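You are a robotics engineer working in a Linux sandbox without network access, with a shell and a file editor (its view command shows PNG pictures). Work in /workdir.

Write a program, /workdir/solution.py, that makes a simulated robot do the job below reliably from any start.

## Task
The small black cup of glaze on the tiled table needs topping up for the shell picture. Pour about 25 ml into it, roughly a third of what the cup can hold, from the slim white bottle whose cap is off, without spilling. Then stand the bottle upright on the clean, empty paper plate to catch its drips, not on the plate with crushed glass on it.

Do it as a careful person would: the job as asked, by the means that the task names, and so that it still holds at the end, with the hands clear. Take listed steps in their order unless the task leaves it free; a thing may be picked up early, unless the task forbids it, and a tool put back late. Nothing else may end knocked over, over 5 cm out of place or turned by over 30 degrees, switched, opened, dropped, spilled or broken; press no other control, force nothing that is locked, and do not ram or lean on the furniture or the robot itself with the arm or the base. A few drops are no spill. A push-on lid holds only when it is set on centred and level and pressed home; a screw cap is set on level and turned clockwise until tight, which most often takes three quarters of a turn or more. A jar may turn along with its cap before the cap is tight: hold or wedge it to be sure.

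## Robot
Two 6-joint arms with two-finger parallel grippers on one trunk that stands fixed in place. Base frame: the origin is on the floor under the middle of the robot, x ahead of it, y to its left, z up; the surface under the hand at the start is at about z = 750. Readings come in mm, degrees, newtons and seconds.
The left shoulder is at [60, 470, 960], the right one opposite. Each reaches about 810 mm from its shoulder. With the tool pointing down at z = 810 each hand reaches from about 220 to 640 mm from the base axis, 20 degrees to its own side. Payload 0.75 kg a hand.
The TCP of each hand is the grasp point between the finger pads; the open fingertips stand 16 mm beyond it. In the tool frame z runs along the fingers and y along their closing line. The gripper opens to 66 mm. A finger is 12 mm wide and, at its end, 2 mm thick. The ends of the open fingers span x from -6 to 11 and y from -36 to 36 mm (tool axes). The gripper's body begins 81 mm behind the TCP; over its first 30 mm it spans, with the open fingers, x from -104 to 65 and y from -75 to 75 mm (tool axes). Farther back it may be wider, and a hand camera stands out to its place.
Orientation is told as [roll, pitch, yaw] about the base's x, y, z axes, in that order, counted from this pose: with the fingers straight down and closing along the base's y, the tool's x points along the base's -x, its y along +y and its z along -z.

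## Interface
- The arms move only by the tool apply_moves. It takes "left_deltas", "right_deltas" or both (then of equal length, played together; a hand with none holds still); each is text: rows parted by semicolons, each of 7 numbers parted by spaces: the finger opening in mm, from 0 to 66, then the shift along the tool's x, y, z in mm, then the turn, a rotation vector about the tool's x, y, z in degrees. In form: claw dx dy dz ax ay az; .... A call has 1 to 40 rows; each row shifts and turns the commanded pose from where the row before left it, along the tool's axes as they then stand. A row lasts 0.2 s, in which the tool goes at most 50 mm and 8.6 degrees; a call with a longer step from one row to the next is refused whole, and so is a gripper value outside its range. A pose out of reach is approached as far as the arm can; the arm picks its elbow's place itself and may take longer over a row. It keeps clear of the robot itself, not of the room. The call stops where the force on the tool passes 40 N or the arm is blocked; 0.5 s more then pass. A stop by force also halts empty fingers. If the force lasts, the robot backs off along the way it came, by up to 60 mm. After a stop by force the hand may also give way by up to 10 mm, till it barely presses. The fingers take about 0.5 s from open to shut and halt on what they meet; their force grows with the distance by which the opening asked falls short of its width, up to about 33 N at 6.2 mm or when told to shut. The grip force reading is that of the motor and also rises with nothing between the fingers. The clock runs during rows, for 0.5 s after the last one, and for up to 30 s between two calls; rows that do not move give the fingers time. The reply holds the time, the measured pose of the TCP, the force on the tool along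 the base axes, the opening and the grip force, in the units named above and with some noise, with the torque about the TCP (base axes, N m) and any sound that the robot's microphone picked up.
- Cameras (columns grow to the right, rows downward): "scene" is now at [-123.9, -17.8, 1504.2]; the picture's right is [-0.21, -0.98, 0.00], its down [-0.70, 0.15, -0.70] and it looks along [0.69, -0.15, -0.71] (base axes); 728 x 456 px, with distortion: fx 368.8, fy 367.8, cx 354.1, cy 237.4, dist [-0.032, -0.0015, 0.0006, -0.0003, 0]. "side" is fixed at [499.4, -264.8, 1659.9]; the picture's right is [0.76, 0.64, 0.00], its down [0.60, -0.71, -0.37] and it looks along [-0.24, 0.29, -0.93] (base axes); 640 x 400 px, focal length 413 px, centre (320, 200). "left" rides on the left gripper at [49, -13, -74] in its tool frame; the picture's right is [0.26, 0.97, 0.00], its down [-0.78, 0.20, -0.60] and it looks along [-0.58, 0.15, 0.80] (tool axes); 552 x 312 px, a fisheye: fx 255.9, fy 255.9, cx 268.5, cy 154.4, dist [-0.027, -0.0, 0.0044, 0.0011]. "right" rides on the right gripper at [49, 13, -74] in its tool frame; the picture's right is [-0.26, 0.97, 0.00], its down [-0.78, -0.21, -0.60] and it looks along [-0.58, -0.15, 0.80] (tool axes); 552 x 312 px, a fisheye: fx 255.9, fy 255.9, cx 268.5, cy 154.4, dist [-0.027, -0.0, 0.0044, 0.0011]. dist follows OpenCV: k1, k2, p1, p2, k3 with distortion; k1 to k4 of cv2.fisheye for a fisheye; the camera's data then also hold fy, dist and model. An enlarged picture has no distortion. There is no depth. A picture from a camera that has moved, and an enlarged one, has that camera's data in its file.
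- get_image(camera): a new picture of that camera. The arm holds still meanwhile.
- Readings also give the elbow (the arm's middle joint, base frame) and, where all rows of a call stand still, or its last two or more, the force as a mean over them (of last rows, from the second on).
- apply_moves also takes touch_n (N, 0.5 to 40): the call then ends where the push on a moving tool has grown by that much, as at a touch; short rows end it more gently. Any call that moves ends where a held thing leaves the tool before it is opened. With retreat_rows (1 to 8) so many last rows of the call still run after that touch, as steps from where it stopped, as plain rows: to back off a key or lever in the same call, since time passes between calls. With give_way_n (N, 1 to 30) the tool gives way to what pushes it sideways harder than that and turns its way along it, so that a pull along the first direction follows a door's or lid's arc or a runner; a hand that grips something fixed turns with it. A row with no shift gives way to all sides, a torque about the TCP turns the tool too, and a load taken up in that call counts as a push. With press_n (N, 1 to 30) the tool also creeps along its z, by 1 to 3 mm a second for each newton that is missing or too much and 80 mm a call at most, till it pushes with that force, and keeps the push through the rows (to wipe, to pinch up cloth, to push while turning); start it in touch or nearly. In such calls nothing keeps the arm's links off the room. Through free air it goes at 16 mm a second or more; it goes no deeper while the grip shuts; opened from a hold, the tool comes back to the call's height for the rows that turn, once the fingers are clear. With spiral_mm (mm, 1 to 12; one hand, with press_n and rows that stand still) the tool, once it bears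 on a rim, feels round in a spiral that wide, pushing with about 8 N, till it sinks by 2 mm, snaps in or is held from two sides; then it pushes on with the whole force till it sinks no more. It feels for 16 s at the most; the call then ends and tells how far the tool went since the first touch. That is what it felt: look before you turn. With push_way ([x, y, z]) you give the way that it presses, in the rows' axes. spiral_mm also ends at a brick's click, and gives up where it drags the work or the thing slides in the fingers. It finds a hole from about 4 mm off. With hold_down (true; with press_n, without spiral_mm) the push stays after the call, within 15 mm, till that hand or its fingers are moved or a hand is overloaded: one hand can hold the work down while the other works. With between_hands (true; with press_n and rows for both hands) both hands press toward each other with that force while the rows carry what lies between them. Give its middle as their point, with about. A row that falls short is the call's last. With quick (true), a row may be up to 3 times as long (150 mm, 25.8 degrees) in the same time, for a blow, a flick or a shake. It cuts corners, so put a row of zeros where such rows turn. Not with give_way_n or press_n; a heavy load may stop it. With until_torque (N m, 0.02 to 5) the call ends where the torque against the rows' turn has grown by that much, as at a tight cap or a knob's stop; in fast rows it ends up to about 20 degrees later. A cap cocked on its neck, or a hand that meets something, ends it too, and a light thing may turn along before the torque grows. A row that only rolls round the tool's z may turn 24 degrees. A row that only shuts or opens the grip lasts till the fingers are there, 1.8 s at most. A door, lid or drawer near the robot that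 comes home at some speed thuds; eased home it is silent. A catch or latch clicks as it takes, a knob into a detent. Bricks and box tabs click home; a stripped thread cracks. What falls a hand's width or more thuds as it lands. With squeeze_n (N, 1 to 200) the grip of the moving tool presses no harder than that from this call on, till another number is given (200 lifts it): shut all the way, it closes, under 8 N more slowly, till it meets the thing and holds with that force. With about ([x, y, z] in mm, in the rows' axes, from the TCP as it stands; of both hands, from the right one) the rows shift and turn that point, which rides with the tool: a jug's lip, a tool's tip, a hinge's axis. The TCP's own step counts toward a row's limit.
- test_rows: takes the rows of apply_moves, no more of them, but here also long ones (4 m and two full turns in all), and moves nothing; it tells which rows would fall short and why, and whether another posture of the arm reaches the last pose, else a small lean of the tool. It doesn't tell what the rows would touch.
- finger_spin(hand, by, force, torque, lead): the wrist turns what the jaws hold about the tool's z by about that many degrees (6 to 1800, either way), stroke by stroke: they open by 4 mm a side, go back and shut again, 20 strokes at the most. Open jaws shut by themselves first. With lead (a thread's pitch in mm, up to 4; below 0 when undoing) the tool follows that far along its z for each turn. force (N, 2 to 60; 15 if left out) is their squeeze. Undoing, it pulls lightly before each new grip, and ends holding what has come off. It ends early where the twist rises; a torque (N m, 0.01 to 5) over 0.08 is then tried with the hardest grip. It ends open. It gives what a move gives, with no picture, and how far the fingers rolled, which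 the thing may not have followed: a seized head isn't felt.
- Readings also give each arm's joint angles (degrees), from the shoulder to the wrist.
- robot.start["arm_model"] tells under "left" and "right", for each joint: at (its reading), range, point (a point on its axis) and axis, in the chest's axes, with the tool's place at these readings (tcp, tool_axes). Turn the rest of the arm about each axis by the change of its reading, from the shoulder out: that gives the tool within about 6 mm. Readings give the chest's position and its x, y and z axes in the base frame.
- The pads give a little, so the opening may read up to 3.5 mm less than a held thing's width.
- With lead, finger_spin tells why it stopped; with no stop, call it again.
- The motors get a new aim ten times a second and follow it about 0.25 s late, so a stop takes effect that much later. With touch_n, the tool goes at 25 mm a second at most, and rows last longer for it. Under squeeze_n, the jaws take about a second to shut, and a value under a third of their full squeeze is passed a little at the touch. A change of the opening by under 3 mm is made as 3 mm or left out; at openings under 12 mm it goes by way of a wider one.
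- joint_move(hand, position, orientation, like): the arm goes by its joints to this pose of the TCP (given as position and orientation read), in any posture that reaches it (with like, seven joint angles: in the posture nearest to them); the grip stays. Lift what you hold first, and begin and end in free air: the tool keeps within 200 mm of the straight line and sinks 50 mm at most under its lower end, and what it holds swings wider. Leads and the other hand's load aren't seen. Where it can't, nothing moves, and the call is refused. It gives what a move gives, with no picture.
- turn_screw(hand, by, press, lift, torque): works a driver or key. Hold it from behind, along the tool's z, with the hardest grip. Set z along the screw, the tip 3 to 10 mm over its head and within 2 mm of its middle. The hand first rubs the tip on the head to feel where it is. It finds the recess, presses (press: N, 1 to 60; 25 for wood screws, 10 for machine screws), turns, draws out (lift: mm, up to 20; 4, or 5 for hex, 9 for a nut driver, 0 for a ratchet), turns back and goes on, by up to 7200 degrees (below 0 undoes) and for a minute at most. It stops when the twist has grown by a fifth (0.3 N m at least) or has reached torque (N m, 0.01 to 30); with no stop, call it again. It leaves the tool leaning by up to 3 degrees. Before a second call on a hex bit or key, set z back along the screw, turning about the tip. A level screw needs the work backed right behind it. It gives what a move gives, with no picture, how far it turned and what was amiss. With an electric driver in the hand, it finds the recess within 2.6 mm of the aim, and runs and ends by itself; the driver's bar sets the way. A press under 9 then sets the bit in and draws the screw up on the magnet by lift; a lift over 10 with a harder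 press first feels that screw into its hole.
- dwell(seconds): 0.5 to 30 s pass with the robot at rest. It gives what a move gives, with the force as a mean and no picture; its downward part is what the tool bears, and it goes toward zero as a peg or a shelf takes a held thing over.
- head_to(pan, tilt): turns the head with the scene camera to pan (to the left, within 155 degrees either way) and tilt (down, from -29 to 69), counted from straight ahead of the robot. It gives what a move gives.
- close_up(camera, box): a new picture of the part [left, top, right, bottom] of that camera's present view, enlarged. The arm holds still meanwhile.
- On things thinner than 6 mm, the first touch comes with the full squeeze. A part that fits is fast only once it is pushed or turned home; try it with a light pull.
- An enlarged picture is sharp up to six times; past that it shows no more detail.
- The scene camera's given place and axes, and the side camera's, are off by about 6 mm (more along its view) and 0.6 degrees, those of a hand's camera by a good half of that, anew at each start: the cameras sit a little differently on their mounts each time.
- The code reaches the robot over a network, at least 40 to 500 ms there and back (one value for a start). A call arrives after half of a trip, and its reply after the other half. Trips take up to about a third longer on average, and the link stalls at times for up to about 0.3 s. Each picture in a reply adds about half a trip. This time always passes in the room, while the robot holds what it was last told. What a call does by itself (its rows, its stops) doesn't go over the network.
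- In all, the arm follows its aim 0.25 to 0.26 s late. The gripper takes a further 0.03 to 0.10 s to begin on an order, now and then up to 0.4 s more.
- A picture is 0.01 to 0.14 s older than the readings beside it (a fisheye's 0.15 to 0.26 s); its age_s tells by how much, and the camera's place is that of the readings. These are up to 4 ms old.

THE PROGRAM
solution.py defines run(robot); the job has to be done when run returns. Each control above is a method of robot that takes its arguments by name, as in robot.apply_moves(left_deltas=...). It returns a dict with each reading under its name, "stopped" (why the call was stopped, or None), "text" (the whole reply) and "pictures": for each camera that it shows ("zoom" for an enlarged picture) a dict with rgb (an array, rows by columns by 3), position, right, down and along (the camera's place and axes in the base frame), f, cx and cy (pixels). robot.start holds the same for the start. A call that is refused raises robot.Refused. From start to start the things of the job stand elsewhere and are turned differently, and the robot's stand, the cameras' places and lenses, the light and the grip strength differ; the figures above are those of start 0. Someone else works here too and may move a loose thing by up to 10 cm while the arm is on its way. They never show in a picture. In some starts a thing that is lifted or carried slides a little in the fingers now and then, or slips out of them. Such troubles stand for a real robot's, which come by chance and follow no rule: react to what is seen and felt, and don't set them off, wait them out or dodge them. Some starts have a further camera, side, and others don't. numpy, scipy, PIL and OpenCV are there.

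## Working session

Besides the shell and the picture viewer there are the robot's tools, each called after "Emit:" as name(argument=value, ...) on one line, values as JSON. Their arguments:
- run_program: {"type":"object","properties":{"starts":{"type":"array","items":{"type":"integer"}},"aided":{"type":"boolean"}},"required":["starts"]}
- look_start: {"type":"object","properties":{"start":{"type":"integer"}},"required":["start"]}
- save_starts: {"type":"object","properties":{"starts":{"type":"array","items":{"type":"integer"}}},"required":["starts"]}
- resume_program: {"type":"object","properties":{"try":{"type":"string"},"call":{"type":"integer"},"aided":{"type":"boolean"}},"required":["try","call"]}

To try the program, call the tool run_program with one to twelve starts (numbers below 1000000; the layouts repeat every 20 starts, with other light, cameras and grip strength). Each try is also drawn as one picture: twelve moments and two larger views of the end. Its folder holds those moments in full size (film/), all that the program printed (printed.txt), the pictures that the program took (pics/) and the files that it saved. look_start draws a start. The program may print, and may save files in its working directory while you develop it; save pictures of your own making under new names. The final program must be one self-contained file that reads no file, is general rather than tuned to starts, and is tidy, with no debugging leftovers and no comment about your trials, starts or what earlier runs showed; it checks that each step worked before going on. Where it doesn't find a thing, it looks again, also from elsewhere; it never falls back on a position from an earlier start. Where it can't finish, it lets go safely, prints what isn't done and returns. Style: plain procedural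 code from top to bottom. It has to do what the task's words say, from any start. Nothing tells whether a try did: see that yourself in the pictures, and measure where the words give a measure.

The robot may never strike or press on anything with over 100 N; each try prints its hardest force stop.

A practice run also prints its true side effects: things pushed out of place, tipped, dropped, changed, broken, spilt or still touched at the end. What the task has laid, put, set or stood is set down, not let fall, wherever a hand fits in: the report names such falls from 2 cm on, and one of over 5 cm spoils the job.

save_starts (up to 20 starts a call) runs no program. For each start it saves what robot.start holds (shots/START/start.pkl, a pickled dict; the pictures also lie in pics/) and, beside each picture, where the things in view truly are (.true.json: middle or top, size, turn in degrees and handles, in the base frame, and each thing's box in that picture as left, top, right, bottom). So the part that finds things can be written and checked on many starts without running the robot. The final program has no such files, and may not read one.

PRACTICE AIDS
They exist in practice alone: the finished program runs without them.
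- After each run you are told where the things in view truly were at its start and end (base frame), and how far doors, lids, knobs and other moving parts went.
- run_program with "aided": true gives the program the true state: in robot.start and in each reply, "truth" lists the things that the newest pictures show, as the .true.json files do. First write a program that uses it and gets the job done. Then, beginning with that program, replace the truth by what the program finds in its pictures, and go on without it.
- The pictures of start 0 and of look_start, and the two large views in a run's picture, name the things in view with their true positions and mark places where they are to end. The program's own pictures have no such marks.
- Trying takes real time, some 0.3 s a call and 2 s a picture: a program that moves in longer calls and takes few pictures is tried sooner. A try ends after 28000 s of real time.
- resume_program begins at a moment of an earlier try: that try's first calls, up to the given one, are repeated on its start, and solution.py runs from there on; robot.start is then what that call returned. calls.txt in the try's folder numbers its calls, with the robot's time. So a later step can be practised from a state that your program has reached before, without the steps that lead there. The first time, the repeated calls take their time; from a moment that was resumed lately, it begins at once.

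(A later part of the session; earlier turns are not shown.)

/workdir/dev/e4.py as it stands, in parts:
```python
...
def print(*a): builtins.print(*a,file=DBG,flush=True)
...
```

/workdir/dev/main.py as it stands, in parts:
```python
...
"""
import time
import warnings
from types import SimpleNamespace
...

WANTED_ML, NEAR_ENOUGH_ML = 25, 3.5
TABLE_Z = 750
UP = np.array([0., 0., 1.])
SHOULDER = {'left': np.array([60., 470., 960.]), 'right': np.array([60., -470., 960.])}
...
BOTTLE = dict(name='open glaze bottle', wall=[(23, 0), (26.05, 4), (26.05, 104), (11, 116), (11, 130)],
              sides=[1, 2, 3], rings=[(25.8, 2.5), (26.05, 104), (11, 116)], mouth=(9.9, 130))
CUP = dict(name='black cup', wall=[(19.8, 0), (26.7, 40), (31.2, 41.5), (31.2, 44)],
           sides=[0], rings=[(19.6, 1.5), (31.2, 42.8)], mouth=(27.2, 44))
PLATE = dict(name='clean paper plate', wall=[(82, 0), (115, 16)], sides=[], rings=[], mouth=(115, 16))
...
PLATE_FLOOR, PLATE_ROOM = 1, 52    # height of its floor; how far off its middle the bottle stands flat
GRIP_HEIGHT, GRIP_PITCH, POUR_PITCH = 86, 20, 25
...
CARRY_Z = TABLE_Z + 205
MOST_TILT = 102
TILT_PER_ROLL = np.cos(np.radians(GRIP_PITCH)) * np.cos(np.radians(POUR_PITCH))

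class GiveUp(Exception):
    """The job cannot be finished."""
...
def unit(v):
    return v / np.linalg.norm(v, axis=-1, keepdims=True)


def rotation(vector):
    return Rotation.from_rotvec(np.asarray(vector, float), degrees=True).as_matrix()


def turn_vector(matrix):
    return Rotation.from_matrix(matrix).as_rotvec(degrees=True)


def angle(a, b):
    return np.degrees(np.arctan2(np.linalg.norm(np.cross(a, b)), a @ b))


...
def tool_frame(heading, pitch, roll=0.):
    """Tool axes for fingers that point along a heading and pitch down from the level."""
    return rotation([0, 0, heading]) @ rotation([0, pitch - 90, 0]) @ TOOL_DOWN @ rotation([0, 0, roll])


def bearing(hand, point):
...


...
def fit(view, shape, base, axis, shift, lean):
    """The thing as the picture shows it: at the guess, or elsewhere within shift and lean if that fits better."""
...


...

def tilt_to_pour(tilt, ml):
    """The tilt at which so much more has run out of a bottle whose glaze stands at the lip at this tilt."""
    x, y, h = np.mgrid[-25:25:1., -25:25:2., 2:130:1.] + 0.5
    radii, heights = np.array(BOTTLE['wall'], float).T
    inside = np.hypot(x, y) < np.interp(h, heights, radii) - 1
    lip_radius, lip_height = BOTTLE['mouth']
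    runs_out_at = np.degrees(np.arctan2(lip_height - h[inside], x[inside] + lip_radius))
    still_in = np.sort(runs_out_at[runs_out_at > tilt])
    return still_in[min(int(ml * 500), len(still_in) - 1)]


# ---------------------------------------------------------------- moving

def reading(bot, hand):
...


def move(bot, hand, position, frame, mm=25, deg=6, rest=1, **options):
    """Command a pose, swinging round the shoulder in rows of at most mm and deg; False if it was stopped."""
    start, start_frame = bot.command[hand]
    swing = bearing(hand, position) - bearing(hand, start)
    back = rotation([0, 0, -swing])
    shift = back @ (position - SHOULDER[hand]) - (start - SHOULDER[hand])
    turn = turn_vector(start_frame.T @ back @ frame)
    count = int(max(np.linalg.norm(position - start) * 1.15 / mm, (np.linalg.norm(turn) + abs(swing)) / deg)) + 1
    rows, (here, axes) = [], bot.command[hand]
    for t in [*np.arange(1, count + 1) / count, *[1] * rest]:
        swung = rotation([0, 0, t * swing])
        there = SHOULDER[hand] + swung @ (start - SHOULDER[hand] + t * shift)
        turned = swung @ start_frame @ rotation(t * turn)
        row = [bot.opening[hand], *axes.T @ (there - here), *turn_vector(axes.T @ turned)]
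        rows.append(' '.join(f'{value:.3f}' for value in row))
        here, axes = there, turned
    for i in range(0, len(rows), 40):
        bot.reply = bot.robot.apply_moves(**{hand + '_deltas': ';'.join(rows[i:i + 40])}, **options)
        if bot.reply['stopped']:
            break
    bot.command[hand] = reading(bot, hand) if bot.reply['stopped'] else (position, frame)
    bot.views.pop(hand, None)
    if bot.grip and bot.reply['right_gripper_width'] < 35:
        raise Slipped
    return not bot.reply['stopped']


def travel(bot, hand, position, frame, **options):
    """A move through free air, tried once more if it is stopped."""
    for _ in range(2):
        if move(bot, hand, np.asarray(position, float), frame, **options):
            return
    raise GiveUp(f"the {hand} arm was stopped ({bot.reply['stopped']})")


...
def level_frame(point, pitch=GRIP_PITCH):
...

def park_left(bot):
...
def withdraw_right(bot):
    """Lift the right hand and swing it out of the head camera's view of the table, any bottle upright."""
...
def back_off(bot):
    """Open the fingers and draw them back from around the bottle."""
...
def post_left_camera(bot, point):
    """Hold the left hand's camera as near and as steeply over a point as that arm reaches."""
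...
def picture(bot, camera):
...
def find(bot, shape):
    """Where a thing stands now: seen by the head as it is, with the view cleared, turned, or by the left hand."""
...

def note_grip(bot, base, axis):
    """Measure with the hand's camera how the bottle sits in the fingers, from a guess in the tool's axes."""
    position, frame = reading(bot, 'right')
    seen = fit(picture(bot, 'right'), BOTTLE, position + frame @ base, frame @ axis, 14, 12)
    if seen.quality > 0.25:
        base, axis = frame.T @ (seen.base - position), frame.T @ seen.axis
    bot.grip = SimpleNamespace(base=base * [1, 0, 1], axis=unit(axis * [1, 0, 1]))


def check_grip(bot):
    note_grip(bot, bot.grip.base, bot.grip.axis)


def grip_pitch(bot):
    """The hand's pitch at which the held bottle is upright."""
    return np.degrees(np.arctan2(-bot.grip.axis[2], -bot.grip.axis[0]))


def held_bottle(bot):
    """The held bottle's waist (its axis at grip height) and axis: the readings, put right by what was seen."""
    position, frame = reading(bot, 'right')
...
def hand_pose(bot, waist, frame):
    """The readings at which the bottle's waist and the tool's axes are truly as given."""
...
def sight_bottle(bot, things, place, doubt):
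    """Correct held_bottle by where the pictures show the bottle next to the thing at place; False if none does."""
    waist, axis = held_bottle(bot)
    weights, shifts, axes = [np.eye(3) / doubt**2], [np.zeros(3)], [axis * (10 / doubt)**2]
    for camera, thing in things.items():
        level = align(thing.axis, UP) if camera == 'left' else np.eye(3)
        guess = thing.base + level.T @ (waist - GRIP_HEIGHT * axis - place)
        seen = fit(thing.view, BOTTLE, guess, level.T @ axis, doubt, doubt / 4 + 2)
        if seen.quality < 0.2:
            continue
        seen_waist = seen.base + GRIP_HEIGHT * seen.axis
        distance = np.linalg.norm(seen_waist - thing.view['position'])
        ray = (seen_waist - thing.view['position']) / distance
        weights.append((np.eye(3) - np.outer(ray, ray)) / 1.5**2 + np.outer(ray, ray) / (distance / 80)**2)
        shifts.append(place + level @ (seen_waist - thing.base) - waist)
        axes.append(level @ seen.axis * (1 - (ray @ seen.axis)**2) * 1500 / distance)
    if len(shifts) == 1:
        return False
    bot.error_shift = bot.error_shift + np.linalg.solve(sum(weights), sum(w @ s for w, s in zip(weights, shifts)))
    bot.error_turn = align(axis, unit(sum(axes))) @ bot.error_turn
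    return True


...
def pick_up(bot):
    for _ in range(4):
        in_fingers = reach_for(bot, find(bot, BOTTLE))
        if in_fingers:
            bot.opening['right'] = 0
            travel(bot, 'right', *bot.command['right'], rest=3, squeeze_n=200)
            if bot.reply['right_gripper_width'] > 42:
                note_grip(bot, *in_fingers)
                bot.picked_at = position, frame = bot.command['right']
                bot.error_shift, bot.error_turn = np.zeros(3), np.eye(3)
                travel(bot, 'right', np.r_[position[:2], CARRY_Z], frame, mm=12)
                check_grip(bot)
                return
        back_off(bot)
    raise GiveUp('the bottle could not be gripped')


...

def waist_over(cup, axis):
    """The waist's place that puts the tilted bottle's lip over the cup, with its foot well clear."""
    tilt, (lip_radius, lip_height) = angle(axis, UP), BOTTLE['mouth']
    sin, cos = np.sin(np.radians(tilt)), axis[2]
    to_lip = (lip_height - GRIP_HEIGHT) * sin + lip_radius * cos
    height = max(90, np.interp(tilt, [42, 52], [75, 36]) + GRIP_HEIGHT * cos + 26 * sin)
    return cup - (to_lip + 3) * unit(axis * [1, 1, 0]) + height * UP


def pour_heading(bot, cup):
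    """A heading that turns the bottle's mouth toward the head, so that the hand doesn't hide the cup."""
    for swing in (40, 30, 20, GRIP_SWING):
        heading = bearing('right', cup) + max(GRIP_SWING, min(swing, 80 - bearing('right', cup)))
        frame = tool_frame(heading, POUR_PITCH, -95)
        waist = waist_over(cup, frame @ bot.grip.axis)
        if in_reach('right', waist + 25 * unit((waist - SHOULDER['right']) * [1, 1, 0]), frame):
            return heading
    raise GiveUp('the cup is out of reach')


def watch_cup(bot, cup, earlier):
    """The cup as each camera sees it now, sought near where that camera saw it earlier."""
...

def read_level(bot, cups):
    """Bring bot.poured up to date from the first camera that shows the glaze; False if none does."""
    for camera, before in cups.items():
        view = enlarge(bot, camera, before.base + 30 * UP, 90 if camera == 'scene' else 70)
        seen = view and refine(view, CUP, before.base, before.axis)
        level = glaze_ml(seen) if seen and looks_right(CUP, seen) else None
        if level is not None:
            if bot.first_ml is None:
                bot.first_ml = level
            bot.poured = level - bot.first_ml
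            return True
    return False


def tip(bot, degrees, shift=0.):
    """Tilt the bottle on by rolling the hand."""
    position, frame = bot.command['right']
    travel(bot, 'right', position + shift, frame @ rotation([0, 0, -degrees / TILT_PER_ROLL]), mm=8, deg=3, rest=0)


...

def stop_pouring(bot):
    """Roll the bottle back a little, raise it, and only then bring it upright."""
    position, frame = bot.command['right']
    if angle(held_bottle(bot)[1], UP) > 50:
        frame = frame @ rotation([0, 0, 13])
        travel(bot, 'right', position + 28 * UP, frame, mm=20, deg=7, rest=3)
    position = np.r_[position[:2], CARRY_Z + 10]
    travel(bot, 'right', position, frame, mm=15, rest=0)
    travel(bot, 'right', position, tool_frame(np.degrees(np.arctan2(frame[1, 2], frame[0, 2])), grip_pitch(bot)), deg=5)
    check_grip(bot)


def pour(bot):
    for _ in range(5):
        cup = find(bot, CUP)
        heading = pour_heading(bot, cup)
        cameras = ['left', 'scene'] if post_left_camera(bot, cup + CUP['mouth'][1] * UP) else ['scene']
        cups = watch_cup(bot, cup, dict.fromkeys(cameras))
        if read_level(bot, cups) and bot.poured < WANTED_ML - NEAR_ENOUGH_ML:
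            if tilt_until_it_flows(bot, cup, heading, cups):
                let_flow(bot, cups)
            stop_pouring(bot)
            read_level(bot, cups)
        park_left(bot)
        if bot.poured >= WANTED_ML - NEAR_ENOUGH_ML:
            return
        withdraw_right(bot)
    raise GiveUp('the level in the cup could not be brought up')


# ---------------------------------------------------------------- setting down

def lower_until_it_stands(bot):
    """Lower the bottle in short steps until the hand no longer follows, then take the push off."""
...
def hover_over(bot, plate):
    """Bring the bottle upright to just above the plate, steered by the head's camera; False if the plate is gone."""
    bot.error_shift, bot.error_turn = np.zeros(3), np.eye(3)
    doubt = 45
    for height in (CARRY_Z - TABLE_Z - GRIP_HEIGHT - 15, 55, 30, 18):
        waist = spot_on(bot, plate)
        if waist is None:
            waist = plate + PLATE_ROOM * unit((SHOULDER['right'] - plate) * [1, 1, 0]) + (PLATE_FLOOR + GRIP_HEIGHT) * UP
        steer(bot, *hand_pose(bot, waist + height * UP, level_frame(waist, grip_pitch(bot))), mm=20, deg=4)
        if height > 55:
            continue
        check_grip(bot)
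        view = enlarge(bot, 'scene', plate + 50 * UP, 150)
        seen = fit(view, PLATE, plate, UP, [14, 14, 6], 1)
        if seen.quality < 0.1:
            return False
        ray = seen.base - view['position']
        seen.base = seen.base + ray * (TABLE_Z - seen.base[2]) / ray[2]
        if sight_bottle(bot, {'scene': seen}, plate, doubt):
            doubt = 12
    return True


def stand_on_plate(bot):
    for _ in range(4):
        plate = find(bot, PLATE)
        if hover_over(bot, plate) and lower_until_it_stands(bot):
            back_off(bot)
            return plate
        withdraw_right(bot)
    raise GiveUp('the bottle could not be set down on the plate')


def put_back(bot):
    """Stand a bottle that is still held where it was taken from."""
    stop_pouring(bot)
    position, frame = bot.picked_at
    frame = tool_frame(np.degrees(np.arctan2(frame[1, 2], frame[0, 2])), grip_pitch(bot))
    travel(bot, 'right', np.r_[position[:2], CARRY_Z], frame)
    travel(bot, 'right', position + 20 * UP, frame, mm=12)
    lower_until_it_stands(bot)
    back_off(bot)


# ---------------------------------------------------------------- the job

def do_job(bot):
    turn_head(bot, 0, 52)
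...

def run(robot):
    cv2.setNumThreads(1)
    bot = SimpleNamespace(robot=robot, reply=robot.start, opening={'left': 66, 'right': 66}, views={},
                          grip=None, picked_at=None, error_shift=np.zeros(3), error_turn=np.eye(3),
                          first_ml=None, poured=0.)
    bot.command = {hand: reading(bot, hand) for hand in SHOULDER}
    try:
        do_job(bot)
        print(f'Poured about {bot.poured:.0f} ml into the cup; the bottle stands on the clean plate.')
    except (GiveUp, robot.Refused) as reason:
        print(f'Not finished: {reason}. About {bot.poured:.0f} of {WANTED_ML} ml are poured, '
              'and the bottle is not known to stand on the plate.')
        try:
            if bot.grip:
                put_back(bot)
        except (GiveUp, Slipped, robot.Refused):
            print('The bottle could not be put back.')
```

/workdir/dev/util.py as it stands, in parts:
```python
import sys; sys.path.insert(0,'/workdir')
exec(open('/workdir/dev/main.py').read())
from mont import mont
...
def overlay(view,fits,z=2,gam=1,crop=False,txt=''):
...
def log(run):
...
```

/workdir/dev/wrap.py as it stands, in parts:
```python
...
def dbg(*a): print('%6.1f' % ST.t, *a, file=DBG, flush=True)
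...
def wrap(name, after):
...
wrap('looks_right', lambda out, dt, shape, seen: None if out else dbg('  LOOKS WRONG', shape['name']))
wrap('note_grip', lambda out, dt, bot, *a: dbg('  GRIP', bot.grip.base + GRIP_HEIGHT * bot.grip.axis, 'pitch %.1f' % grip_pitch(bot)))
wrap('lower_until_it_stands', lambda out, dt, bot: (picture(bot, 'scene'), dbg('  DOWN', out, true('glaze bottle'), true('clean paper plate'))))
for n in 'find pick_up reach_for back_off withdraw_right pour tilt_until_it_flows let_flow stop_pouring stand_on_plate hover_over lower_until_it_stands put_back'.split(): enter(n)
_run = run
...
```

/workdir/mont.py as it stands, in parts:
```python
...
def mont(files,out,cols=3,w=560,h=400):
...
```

View /workdir/pics/a.png

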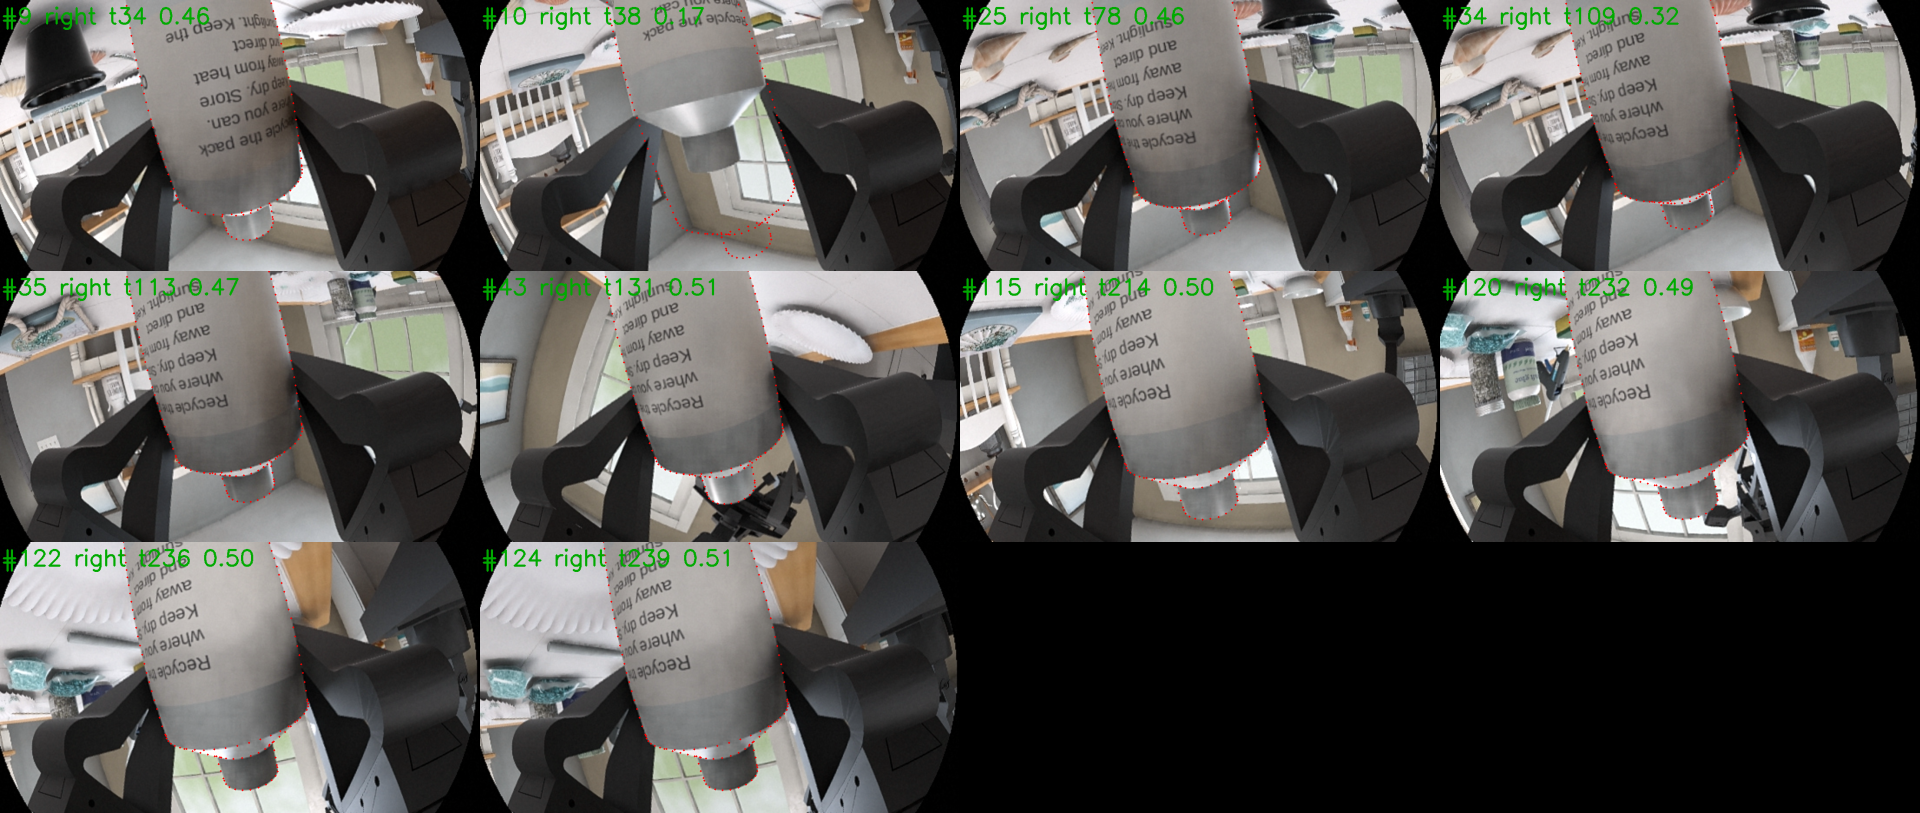

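```bash
cd /workdir && grep -h "GRIP" runs/010_start1/dbg.txt runs/010_start4/dbg.txt runs/010_start7/dbg.txt | cut -c1-60 | column -c 200; for s in 1 4 7; do sed -n '/>> hover_over/,$p' runs/010_start$s/dbg.txt | grep -E "SIGHT|DOWN|scene" | cut -c1-200; done
cat > dev/t1.py <<'EOF'
exec(open('/workdir/dev/util.py').read())
L=log('010_start3')
for i in (9,10,34,35,115):
    e=L[i]; v=e['c']; r=e['read']
    print(i, list(r.keys())[:4])
    name,base,axis,q=e['fits'][0]
    for sh,le in ((14,12),(25,12),([14,14,30],12),([14,14,45],12)):
        t=time.process_time(); s=fit(v,BOTTLE,base,axis,sh,le); print('  ',sh,'q %.2f'%s.quality,s.base-base,angle(s.axis,UP),'%.1f'%(time.process_time()-t))
EOF
python dev/t1.py
```

```text
 153.3   fit #92 scene plate q 0.41 [378.6 240.7 752.6] tilt 0.4 err [-14.4  -3.3  -5.4] true tilt 0
 153.3   fit #92 scene bottle q 0.63 [364.1 225.5 862.6] tilt 1.4 err [-9.9 -0.5 -9.4] true tilt 1
 153.3   SIGHT True shift [ -3.4   2.5 -11.1] turn [0.1 1.6 0. ] rel [-11.1 -13.5 113.4] tilt 1.3 lip [ -9.7 -13.9 177.9] relerr [ 7.9  4.5 -8.6] true tilt 1 foot 806.0 cpu 1.5
 157.1   fit #94 scene plate q 0.47 [378.6 240.9 751.7] tilt 0.4 err [-14.4  -3.1  -6.3] true tilt 0
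 157.1   fit #94 scene bottle q 0.61 [364.9 224.9 840.9] tilt 0.7 err [-11.1  -1.1  -9.1] true tilt 0
 157.1   SIGHT True shift [ -3.2   2.4 -10.8] turn [-0.1  1.7  0. ] rel [ -9.3 -13.9  91.3] tilt 0.5 lip [ -8.9 -13.6 155.8] relerr [ 7.7  4.1 -8.7] true tilt 0 foot 784.0 cpu 0.3
 159.5   fit #96 scene plate q 0.40 [378.3 240.4 754.3] tilt 0.7 err [-14.7  -3.6  -3.7] true tilt 0
 159.5   fit #96 scene bottle q 0.66 [368.6 225.9 831.4] tilt 0.5 err [-10.4  -1.1  -9.6] true tilt 1
 159.5   SIGHT True shift [ -4.4   1.9 -11.1] turn [-0.2  1.8  0. ] rel [ -7.  -13.2  81.6] tilt 0.4 lip [ -6.7 -12.9 146.1] relerr [ 7.   3.8 -9.4] true tilt 1 foot 775.0 cpu 0.5
 171.9   DOWN True (array([381., 228., 817.]), 0, [751.0, 882.0]) (array([393., 244., 758.]), 0, [750.0, 767.0])
 184.5   fit #100 scene bottle q 0.66 [369.5 226.2 807.9] tilt 0.9 err [-11.5  -1.8  -8.1] true tilt 0
 220.7   fit #87 scene plate q 0.45 [452.7 217.  769.8] tilt 0.2 err [ -5.3 -12.   11.8] true tilt 0
 220.7   fit #87 scene bottle q 0.58 [445.6 176.  876.2] tilt 3.2 err [ -2.4 -11.   10.2] true tilt 3
 220.7   SIGHT True shift [ 5.1 -8.7  6. ] turn [0.7 3.3 0. ] rel [-16.2 -44.5 126.6] tilt 3.0 lip [-13.  -45.7 191. ] relerr [-6.2 -2.5 10.6] true tilt 3 foot 799.0 cpu 1.8
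 226.6   fit #89 scene plate q 0.37 [454.1 218.  767.1] tilt 0.7 err [ -3.9 -11.    9.1] true tilt 0
 226.6   fit #89 scene bottle q 0.62 [438.9 178.6 847.3] tilt 0.1 err [ -2.1 -11.4   9.3] true tilt 1
 226.6   SIGHT True shift [ 5.5 -9.8  5. ] turn [0.6 3.4 0. ] rel [-22.7 -42.2  98.3] tilt 0.2 lip [-22.9 -42.2 162.8] relerr [-5.7 -3.2 10.3] true tilt 1 foot 772.0 cpu 0.4
 231.0   fit #91 scene plate q 0.42 [452.7 217.  769.8] tilt 0.2 err [ -5.3 -12.   11.8] true tilt 0
 231.0   fit #91 scene bottle q 0.59 [436.3 177.5 828.5] tilt 0.6 err [ -2.7 -10.5   9.5] true tilt 0
 231.0   SIGHT True shift [ 4.8 -9.6  4.7] turn [0.6 3.4 0. ] rel [-25.6 -43.   78.9] tilt 0.6 lip [-25.2 -42.5 143.4] relerr [-6.6 -2.   9.9] true tilt 0 foot 753.0 cpu 0.5
 239.4   DOWN True (array([440., 190., 817.]), 0, [751.0, 882.0]) (array([458., 229., 758.]), 0, [750.0, 767.0])
 254.0   fit #95 scene bottle q 0.57 [436.9 178.9 826.4] tilt 0.6 err [ -3.1 -11.1  10.4] true tilt 0
 174.2   fit #93 scene plate q 0.50 [482.9  82.7 767.9] tilt 0.3 err [-7.1  2.7  9.9] true tilt 0
 174.2   fit #93 scene bottle q 0.53 [486.3  88.  881.6] tilt 2.6 err [-3.7  3.   5.6] true tilt 3
 174.2   SIGHT True shift [-6.6  4.9  8. ] turn [-0.9 -2.  -0. ] rel [ -4.5   4.3 131.8] tilt 2.4 lip [ -7.2   5.  196.2] relerr [-4.5 -0.7  5.8] true tilt 3 foot 809.0 cpu 1.7
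 179.1   fit #95 scene plate q 0.48 [482.9  82.7 767.8] tilt 0.2 err [-7.1  2.7  9.8] true tilt 0
 179.1   fit #95 scene bottle q 0.50 [486.6  83.5 849.1] tilt 0.3 err [-4.4  3.5  7.1] true tilt 1
 179.1   SIGHT True shift [-7.1  4.3  9. ] turn [-0.9 -2.1 -0. ] rel [-3.9 -0.2 99. ] tilt 0.3 lip [ -4.2  -0.1 163.5] relerr [-4.9 -0.2  7. ] true tilt 1 foot 776.0 cpu 0.5
 182.5   fit #97 scene plate q 0.48 [482.9  82.7 767.8] tilt 0.2 err [-7.1  2.7  9.8] true tilt 0
 182.5   fit #97 scene bottle q 0.54 [488.3  82.1 828.2] tilt 0.2 err [-3.7  3.1  6.2] true tilt 0
 182.5   SIGHT True shift [-6.9  4.4  8.9] turn [-0.5 -2.1 -0. ] rel [-2.8 -1.8 78.9] tilt 0.3 lip [ -2.6  -1.6 143.4] relerr [-4.8 -0.8  6.9] true tilt 0 foot 756.0 cpu 0.3
 188.9   DOWN True (array([495.,  82., 817.]), 0, [751.0, 882.0]) (array([490.,  80., 758.]), 0, [750.0, 767.0])
 200.8   fit #101 scene bottle q 0.53 [490.9  84.8 823.1] tilt 0.4 err [-4.1  2.8  7.1] true tilt 0
9 ['stopped', 'taken']
   14 q 0.46 [-0.01  0.01  0.02] 1.0940244551967921 0.3
   25 q 0.46 [-0.01  0.01  0.02] 1.0940244551967921 1.5
   [14, 14, 30] q 0.46 [-0.01  0.01  0.02] 1.0940244551967921 1.6
   [14, 14, 45] q 0.46 [-0.01  0.01  0.02] 1.0940244551967921 1.4
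10 ['stopped', 'taken']
   14 q 0.18 [0.05 0.77 0.31] 6.118350733010475 0.4
   25 q 0.22 [13.34  6.47 29.18] 12.695553251132463 1.7
   [14, 14, 30] q 0.30 [ 8.12  1.89 30.38] 12.732888762781942 1.8
   [14, 14, 45] q 0.26 [ 7.39  1.73 30.59] 12.605320771077595 1.8
34 ['stopped', 'taken']
   14 q 0.45 [2.52 0.05 0.27] 1.3517021588143086 0.3
   25 q 0.45 [2.52 0.05 0.27] 1.3517021588143086 1.3
   [14, 14, 30] q 0.45 [2.52 0.05 0.27] 1.3517021588143086 1.6
   [14, 14, 45] q 0.45 [2.52 0.05 0.27] 1.3517021588143086 1.8
35 ['stopped', 'taken']
   14 q 0.47 [ 0.03  0.01 -0.  ] 2.8747950532731976 0.4
   25 q 0.47 [ 0.03  0.01 -0.  ] 2.8747950532731976 1.7
   [14, 14, 30] q 0.47 [ 0.03  0.   -0.01] 2.8763631172307127 1.7
   [14, 14, 45] q 0.47 [ 0.02  0.   -0.  ] 2.8828533288446856 1.8
115 ['stopped', 'taken']
   14 q 0.51 [ 0. -0.  0.] 6.447803994743608 0.4
   25 q 0.51 [ 0. -0.  0.] 6.447803994743608 1.7
   [14, 14, 30] q 0.51 [ 0. -0.  0.] 6.447803994743608 1.7
   [14, 14, 45] q 0.51 [ 0. -0.  0.] 6.447803994743608 1.8bash: column: command not found
```

```bash
cd /workdir && grep -h "GRIP" runs/010_start1/dbg.txt runs/010_start4/dbg.txt runs/010_start7/dbg.txt | cut -c1-60 | paste - - -
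cat > dev/t1.py <<'EOF'
exec(open('/workdir/dev/util.py').read())
L=log('010_start3'); ims=[]
for i in (10,34):
    e=L[i]; v=e['c']; r=e['read']
    name,base,axis,q=e['fits'][0]
    for sl in (0,12,24,36):
        t=time.process_time(); s=fit(v,BOTTLE,base-sl*axis,axis,10,10); print('  ',sl,'q %.2f'%s.quality,s.base-base,angle(s.axis,UP),'%.1f'%(time.process_time()-t))
        ims.append(overlay(v,[(name,s.base,s.axis)],txt='%d %.2f'%(sl,s.quality)))
mont(ims,'/workdir/pics/a.png',4,480,271)
EOF
python dev/t1.py
```

```text
  35.0   GRIP [-0.7  0.  -3.7] pitch 20.2	  38.5   GRIP [-0.5  0.  -3.9] pitch 20.4	  56.5   GRIP [-0.1  0.  -3.8] pitch 20.4
 138.6   GRIP [-0.5  0.  -4. ] pitch 20.2	 153.3   GRIP [-0.3  0.  -4. ] pitch 20.1	 157.1   GRIP [-0.3  0.  -3.9] pitch 20.4
 159.5   GRIP [-0.4  0.  -3.8] pitch 20.3	  46.6   GRIP [-3.1  0.  -3.3] pitch 17.7	  51.1   GRIP [-0.7  0.  -4.3] pitch 19.4
  75.3   GRIP [-0.8  0.  -4.7] pitch 21.3	 202.5   GRIP [-0.3  0.  -5.2] pitch 21.6	 220.7   GRIP [-0.3  0.  -4.8] pitch 21.7
 226.6   GRIP [-0.1  0.  -4.7] pitch 21.7	 231.0   GRIP [-0.8  0.  -5.1] pitch 21.6	  37.4   GRIP [-1.1  0.  -3.3] pitch 19.9
  41.3   GRIP [-1.2  0.  -3.5] pitch 20.9	  60.4   GRIP [ 0.8  0.  -6.8] pitch 22.9	 159.8   GRIP [ 0.9  0.  -6.5] pitch 22.8
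 174.2   GRIP [ 0.6  0.  -6.9] pitch 23.0	 179.1   GRIP [ 0.7  0.  -6.3] pitch 23.0	 182.5   GRIP [ 0.6  0.  -6.4] pitch 22.9
   0 q 0.18 [-1.36  1.17  6.24] 3.99353388108869 0.3
   12 q 0.21 [ 1.58  3.28 -1.57] 9.312937269276564 0.3
   24 q 0.20 [ -9.44  -1.61 -22.9 ] 2.4970146001764015 0.4
   36 q 0.36 [ -6.76   0.56 -43.78] 1.4175201715826145 0.4
   0 q 0.45 [2.52 0.05 0.27] 1.3517021588143086 0.3
   12 q 0.45 [2.54 0.05 0.26] 1.3391887783790195 0.4
   24 q 0.24 [  1.16  -0.2  -23.14] 1.620812153516078 0.3
   36 q 0.17 [ -0.06  -0.28 -35.62] 2.184532799888142 0.3
```

View /workdir/pics/a.png

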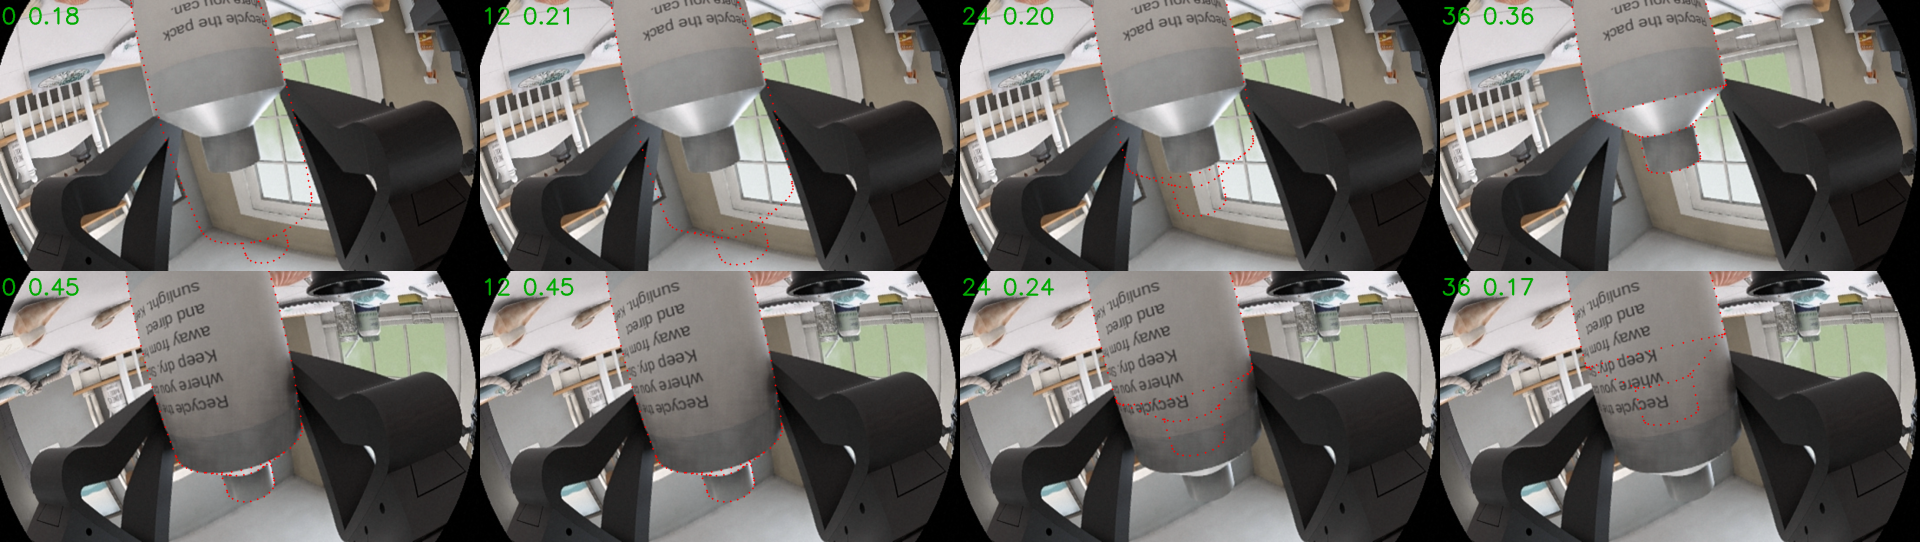

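```bash
cd /workdir && cp dev/main.py dev/main_v1.py && python - <<'EOF'
import re
s=open('dev/main.py').read()
def sub(a,b):
    global s
    assert s.count(a)==1,(s.count(a),a)
    s=s.replace(a,b)
def between(a,b,new):
    global s
    i=s.index(a); j=s.index(b,i); s=s[:i]+new+s[j:]
sub("import time\n","")
sub("WANTED_ML, NEAR_ENOUGH_ML = 25, 3.5","WANTED_ML, NEAR_ENOUGH_ML = 25, 1.5")
sub("MOST_TILT = 102\n","""HIGHEST_GRIP = 97                  # any higher, and the fingers are about to lose the bottle at its shoulder
DIP, MOST_TILT = 8, 105
PORTION_ML, RUN_OFF = 7, 0.55      # a dip's aim; the share of the glaze above the lip that one dip lets out
""")
between("def tilt_to_pour","# ---------------------------------------------------------------- moving",'''def ml_per_degree(tilt):
    """How much more glaze rises above the bottle's lip for each further degree of tilt."""
    x, y, h = np.mgrid[-25:25:1., -25:25:2., 2:130:1.] + 0.5
    radii, heights = np.array(BOTTLE['wall'], float).T
    inside = np.hypot(x, y) < np.interp(h, heights, radii) - 1
    lip_radius, lip_height = BOTTLE['mouth']
    runs_out_at = np.degrees(np.arctan2(lip_height - h[inside], x[inside] + lip_radius))
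    return np.sum(abs(runs_out_at - tilt) < 2) * 0.002 / 4


''')
between("def move(bot","def travel",'''def play(bot, hand, rows, **options):
    """Send rows of shifts and turns in the tool's axes; False if they were stopped."""
    lines = [' '.join(f'{value:.3f}' for value in [bot.opening[hand], *row]) for row in rows]
    bot.views.pop(hand, None)
    for i in range(0, len(lines), 40):
        bot.reply = bot.robot.apply_moves(**{hand + '_deltas': ';'.join(lines[i:i + 40])}, **options)
        if bot.reply['stopped']:
            bot.command[hand] = reading(bot, hand)
            break
    if bot.grip and bot.reply['right_gripper_width'] < 35:
        raise Slipped
    return not bot.reply['stopped']


def move(bot, hand, position, frame, mm=25, deg=6, rest=1, **options):
    """Command a pose, swinging round the shoulder in rows of at most mm and deg; False if it was stopped."""
    start, start_frame = bot.command[hand]
    swing = bearing(hand, position) - bearing(hand, start)
    back = rotation([0, 0, -swing])
    shift = back @ (position - SHOULDER[hand]) - (start - SHOULDER[hand])
    turn = turn_vector(start_frame.T @ back @ frame)
    count = int(max(np.linalg.norm(position - start) * 1.15 / mm, (np.linalg.norm(turn) + abs(swing)) / deg)) + 1
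    rows, here, axes = [], start, start_frame
    for t in [*np.arange(1, count + 1) / count, *[1] * rest]:
        swung = rotation([0, 0, t * swing])
        there = SHOULDER[hand] + swung @ (start - SHOULDER[hand] + t * shift)
        turned = swung @ start_frame @ rotation(t * turn)
        rows.append([*axes.T @ (there - here), *turn_vector(axes.T @ turned)])
        here, axes = there, turned
    bot.command[hand] = position, frame
    return play(bot, hand, rows, **options)


''')
between("def note_grip","def grip_pitch",'''def note_grip(bot, base, axis):
    """Measure with the hand's camera how the bottle sits in the fingers, from a guess in the tool's axes."""
    position, frame = reading(bot, 'right')
    view, fits = picture(bot, 'right'), []
    for slide in (0, 12, 24, 36):
        fits.append(fit(view, BOTTLE, position + frame @ (base - slide * axis), frame @ axis, 12, 12))
        if fits[-1].quality > 0.4:
            break
    seen = max(fits, key=lambda seen: seen.quality)
    if seen.quality > 0.27:
        base, axis = frame.T @ (seen.base - position), frame.T @ seen.axis
    bot.grip = SimpleNamespace(base=base * [1, 0, 1], axis=unit(axis * [1, 0, 1]),
                               firm=seen.quality > 0.27 and -base @ axis < HIGHEST_GRIP)


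def check_grip(bot):
    note_grip(bot, bot.grip.base, bot.grip.axis)


''')
sub("doubt, doubt / 4 + 2)\n        if seen.quality < 0.2:\n            continue\n","doubt, doubt / 10 + 3)\n        if seen.quality < 0.32 or angle(level @ seen.axis, axis) > 10:\n            continue\n")
sub("""                bot.picked_at = position, frame = bot.command['right']
                bot.error_shift, bot.error_turn = np.zeros(3), np.eye(3)
""","""                bot.error_shift, bot.error_turn = np.zeros(3), np.eye(3)
                bot.picked_at = held_bottle(bot)[0]
                position, frame = bot.command['right']
""")
between("def waist_over","def pour_heading",'''def waist_over(cup, axis):
    """The waist's place that puts the lip over the cup at the end of a dip, with the foot well clear between dips."""
    tilt, (lip_radius, lip_height) = np.radians(angle(axis, UP)), BOTTLE['mouth']
    to_lip = (lip_height - GRIP_HEIGHT) * np.sin(tilt) + lip_radius * np.cos(tilt)
    tilt -= np.radians(DIP)
    height = np.interp(np.degrees(tilt), [42, 52], [75, 36]) + GRIP_HEIGHT * np.cos(tilt) + 26 * np.sin(tilt)
    return cup - (to_lip + 3) * unit(axis * [1, 1, 0]) + max(90, height) * UP


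''')
between("def tip(bot","def stop_pouring",'''def roll_for(tilt):
    return np.array([0, 0, -tilt / TILT_PER_ROLL])


def dip(bot):
    """Tip the bottle further for a moment and back, in one call, so that no delay can lengthen the pour."""
    tilts = [DIP / 4] * 4 + [0] * 7 + [-DIP / 2] * 2 + [0] * 3
    return play(bot, 'right', [[0, 0, 0, *roll_for(tilt)] for tilt in tilts])


def pour_in_dips(bot, cup, heading, cups):
    """Dip ever deeper, reading the level after each dip, until it is right or the aim or the grip is in doubt."""
    frame = tool_frame(heading, POUR_PITCH, -40)
    waist = waist_over(cup, frame @ rotation(roll_for(DIP)) @ bot.grip.axis)
    travel(bot, 'right', np.r_[waist[:2], CARRY_Z], tool_frame(heading, grip_pitch(bot)), mm=20)
    travel(bot, 'right', waist + 25 * UP, frame, deg=4)
    doubt, before_dip = 45, bot.poured
    for _ in range(60):
        check_grip(bot)
        now = watch_cup(bot, cup, cups)
        if not (read_level(bot, now) and missing_ml(bot) and bot.grip.firm and sight_bottle(bot, now, cup, doubt)):
            return
        cups.update(now)
        doubt = 10
        waist, axis = held_bottle(bot)
        wrist = bot.error_turn @ reading(bot, 'right')[1]
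        dipped = wrist @ rotation(roll_for(DIP)) @ wrist.T @ axis
        if angle(dipped, UP) > MOST_TILT:
            raise GiveUp('no more glaze comes out of the bottle')
        on_aim = np.linalg.norm((waist_over(cup, dipped) - waist)[:2]) < 8
        left_over = max(0, bot.poured - before_dip) * (1 / RUN_OFF - 1)
        needed = min(PORTION_ML, missing_ml(bot)) / RUN_OFF - left_over
        step = min(6, needed / ml_per_degree(angle(dipped, UP) + 2)) if on_aim else 0
        shift = waist_over(cup, wrist @ rotation(roll_for(step)) @ wrist.T @ dipped) - waist
        position, frame = bot.command['right']
        travel(bot, 'right', position + shift * (np.linalg.norm(shift) > 3), frame @ rotation(roll_for(step)), mm=8, deg=3)
        if on_aim:
            before_dip = bot.poured
            if not dip(bot):
                return


''')
sub('''def read_level(bot, cups):''','''def missing_ml(bot):
    return WANTED_ML - bot.poured if bot.poured < WANTED_ML - NEAR_ENOUGH_ML else 0


def read_level(bot, cups):''')
between("def pour(bot)","# ---------------------------------------------------------------- setting down",'''def pour(bot):
    cup = find(bot, CUP)
    heading = pour_heading(bot, cup)
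    cameras = ['left', 'scene'] if post_left_camera(bot, cup + CUP['mouth'][1] * UP) else ['scene']
    cups = watch_cup(bot, cup, dict.fromkeys(cameras))
    if read_level(bot, cups) and missing_ml(bot):
        pour_in_dips(bot, cup, heading, cups)
        stop_pouring(bot)
        read_level(bot, cups)
    park_left(bot)


''')
sub("""    doubt = 45
    for height in (CARRY_Z""","""    doubt = 35
    for height in (CARRY_Z""")
sub("if seen.quality < 0.1:","if seen.quality < 0.2:")
between("def stand_on_plate","# ---------------------------------------------------------------- the job",'''def stand_on_plate(bot):
    """True if the bottle is then seen standing on the plate, with the hand clear."""
    plate = find(bot, PLATE)
    if not (hover_over(bot, plate) and lower_until_it_stands(bot)):
        withdraw_right(bot)
        return False
    back_off(bot)
    return np.linalg.norm(find(bot, BOTTLE) - plate) < PLATE_ROOM + 10


def put_back(bot):
    """Stand the bottle where it was taken from."""
    bot.error_shift, bot.error_turn = np.zeros(3), np.eye(3)
    if angle(held_bottle(bot)[1], UP) > 20:
        stop_pouring(bot)
    position, frame = hand_pose(bot, bot.picked_at + 15 * UP, level_frame(bot.picked_at, grip_pitch(bot)))
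    travel(bot, 'right', np.r_[position[:2], bot.command['right'][0][2]], frame, mm=15)
    travel(bot, 'right', position, frame, mm=12)
    if not lower_until_it_stands(bot):
        raise GiveUp('the bottle could not be put back')
    back_off(bot)


''')
between("    for _ in range(4):\n        try:\n            pick_up","def run(robot)",'''    for _ in range(20):
        try:
            if not bot.grip:
                pick_up(bot)
            elif not bot.grip.firm:
                print('The bottle has slid in the fingers and is gripped anew.')
                put_back(bot)
            elif missing_ml(bot):
                pour(bot)
            elif stand_on_plate(bot):
                return
        except Slipped:
            print('The bottle slipped out of the fingers.')
            back_off(bot)
            park_left(bot)
    raise GiveUp('too many attempts failed')


''')
open('dev/main.py','w').write(s)
w=open('dev/wrap.py').read()
w=w.replace("tilt_until_it_flows let_flow","pour_in_dips dip")
w=w.replace("'pitch %.1f' % grip_pitch(bot))","'pitch %.1f' % grip_pitch(bot), 'firm', bot.grip.firm)")
w=w.replace("for n in 'find","wrap('dip', lambda out, dt, bot: dbg('  DIPPED to %.2f' % (angle(held_bottle(bot)[1], UP) + DIP), 'q7', bot.reply['right_joint angles'][6]))\nfor n in 'find").replace("pour_in_dips dip","pour_in_dips")
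open('dev/wrap.py','w').write(w)
EOF
cat dev/main.py dev/wrap.py > solution.py && python -c "
exec(open('dev/main.py').read())
print([(t,round(ml_per_degree(t),2)) for t in (36,44,50,60,70,75,80,88,95,100,105,108)])"
```

```text
[(36, np.float64(0.14)), (44, np.float64(0.52)), (50, np.float64(0.77)), (60, np.float64(1.45)), (70, np.float64(3.3)), (75, np.float64(5.6)), (80, np.float64(6.9)), (88, np.float64(6.86)), (95, np.float64(4.88)), (100, np.float64(1.75)), (105, np.float64(0.67)), (108, np.float64(0.4))]
```

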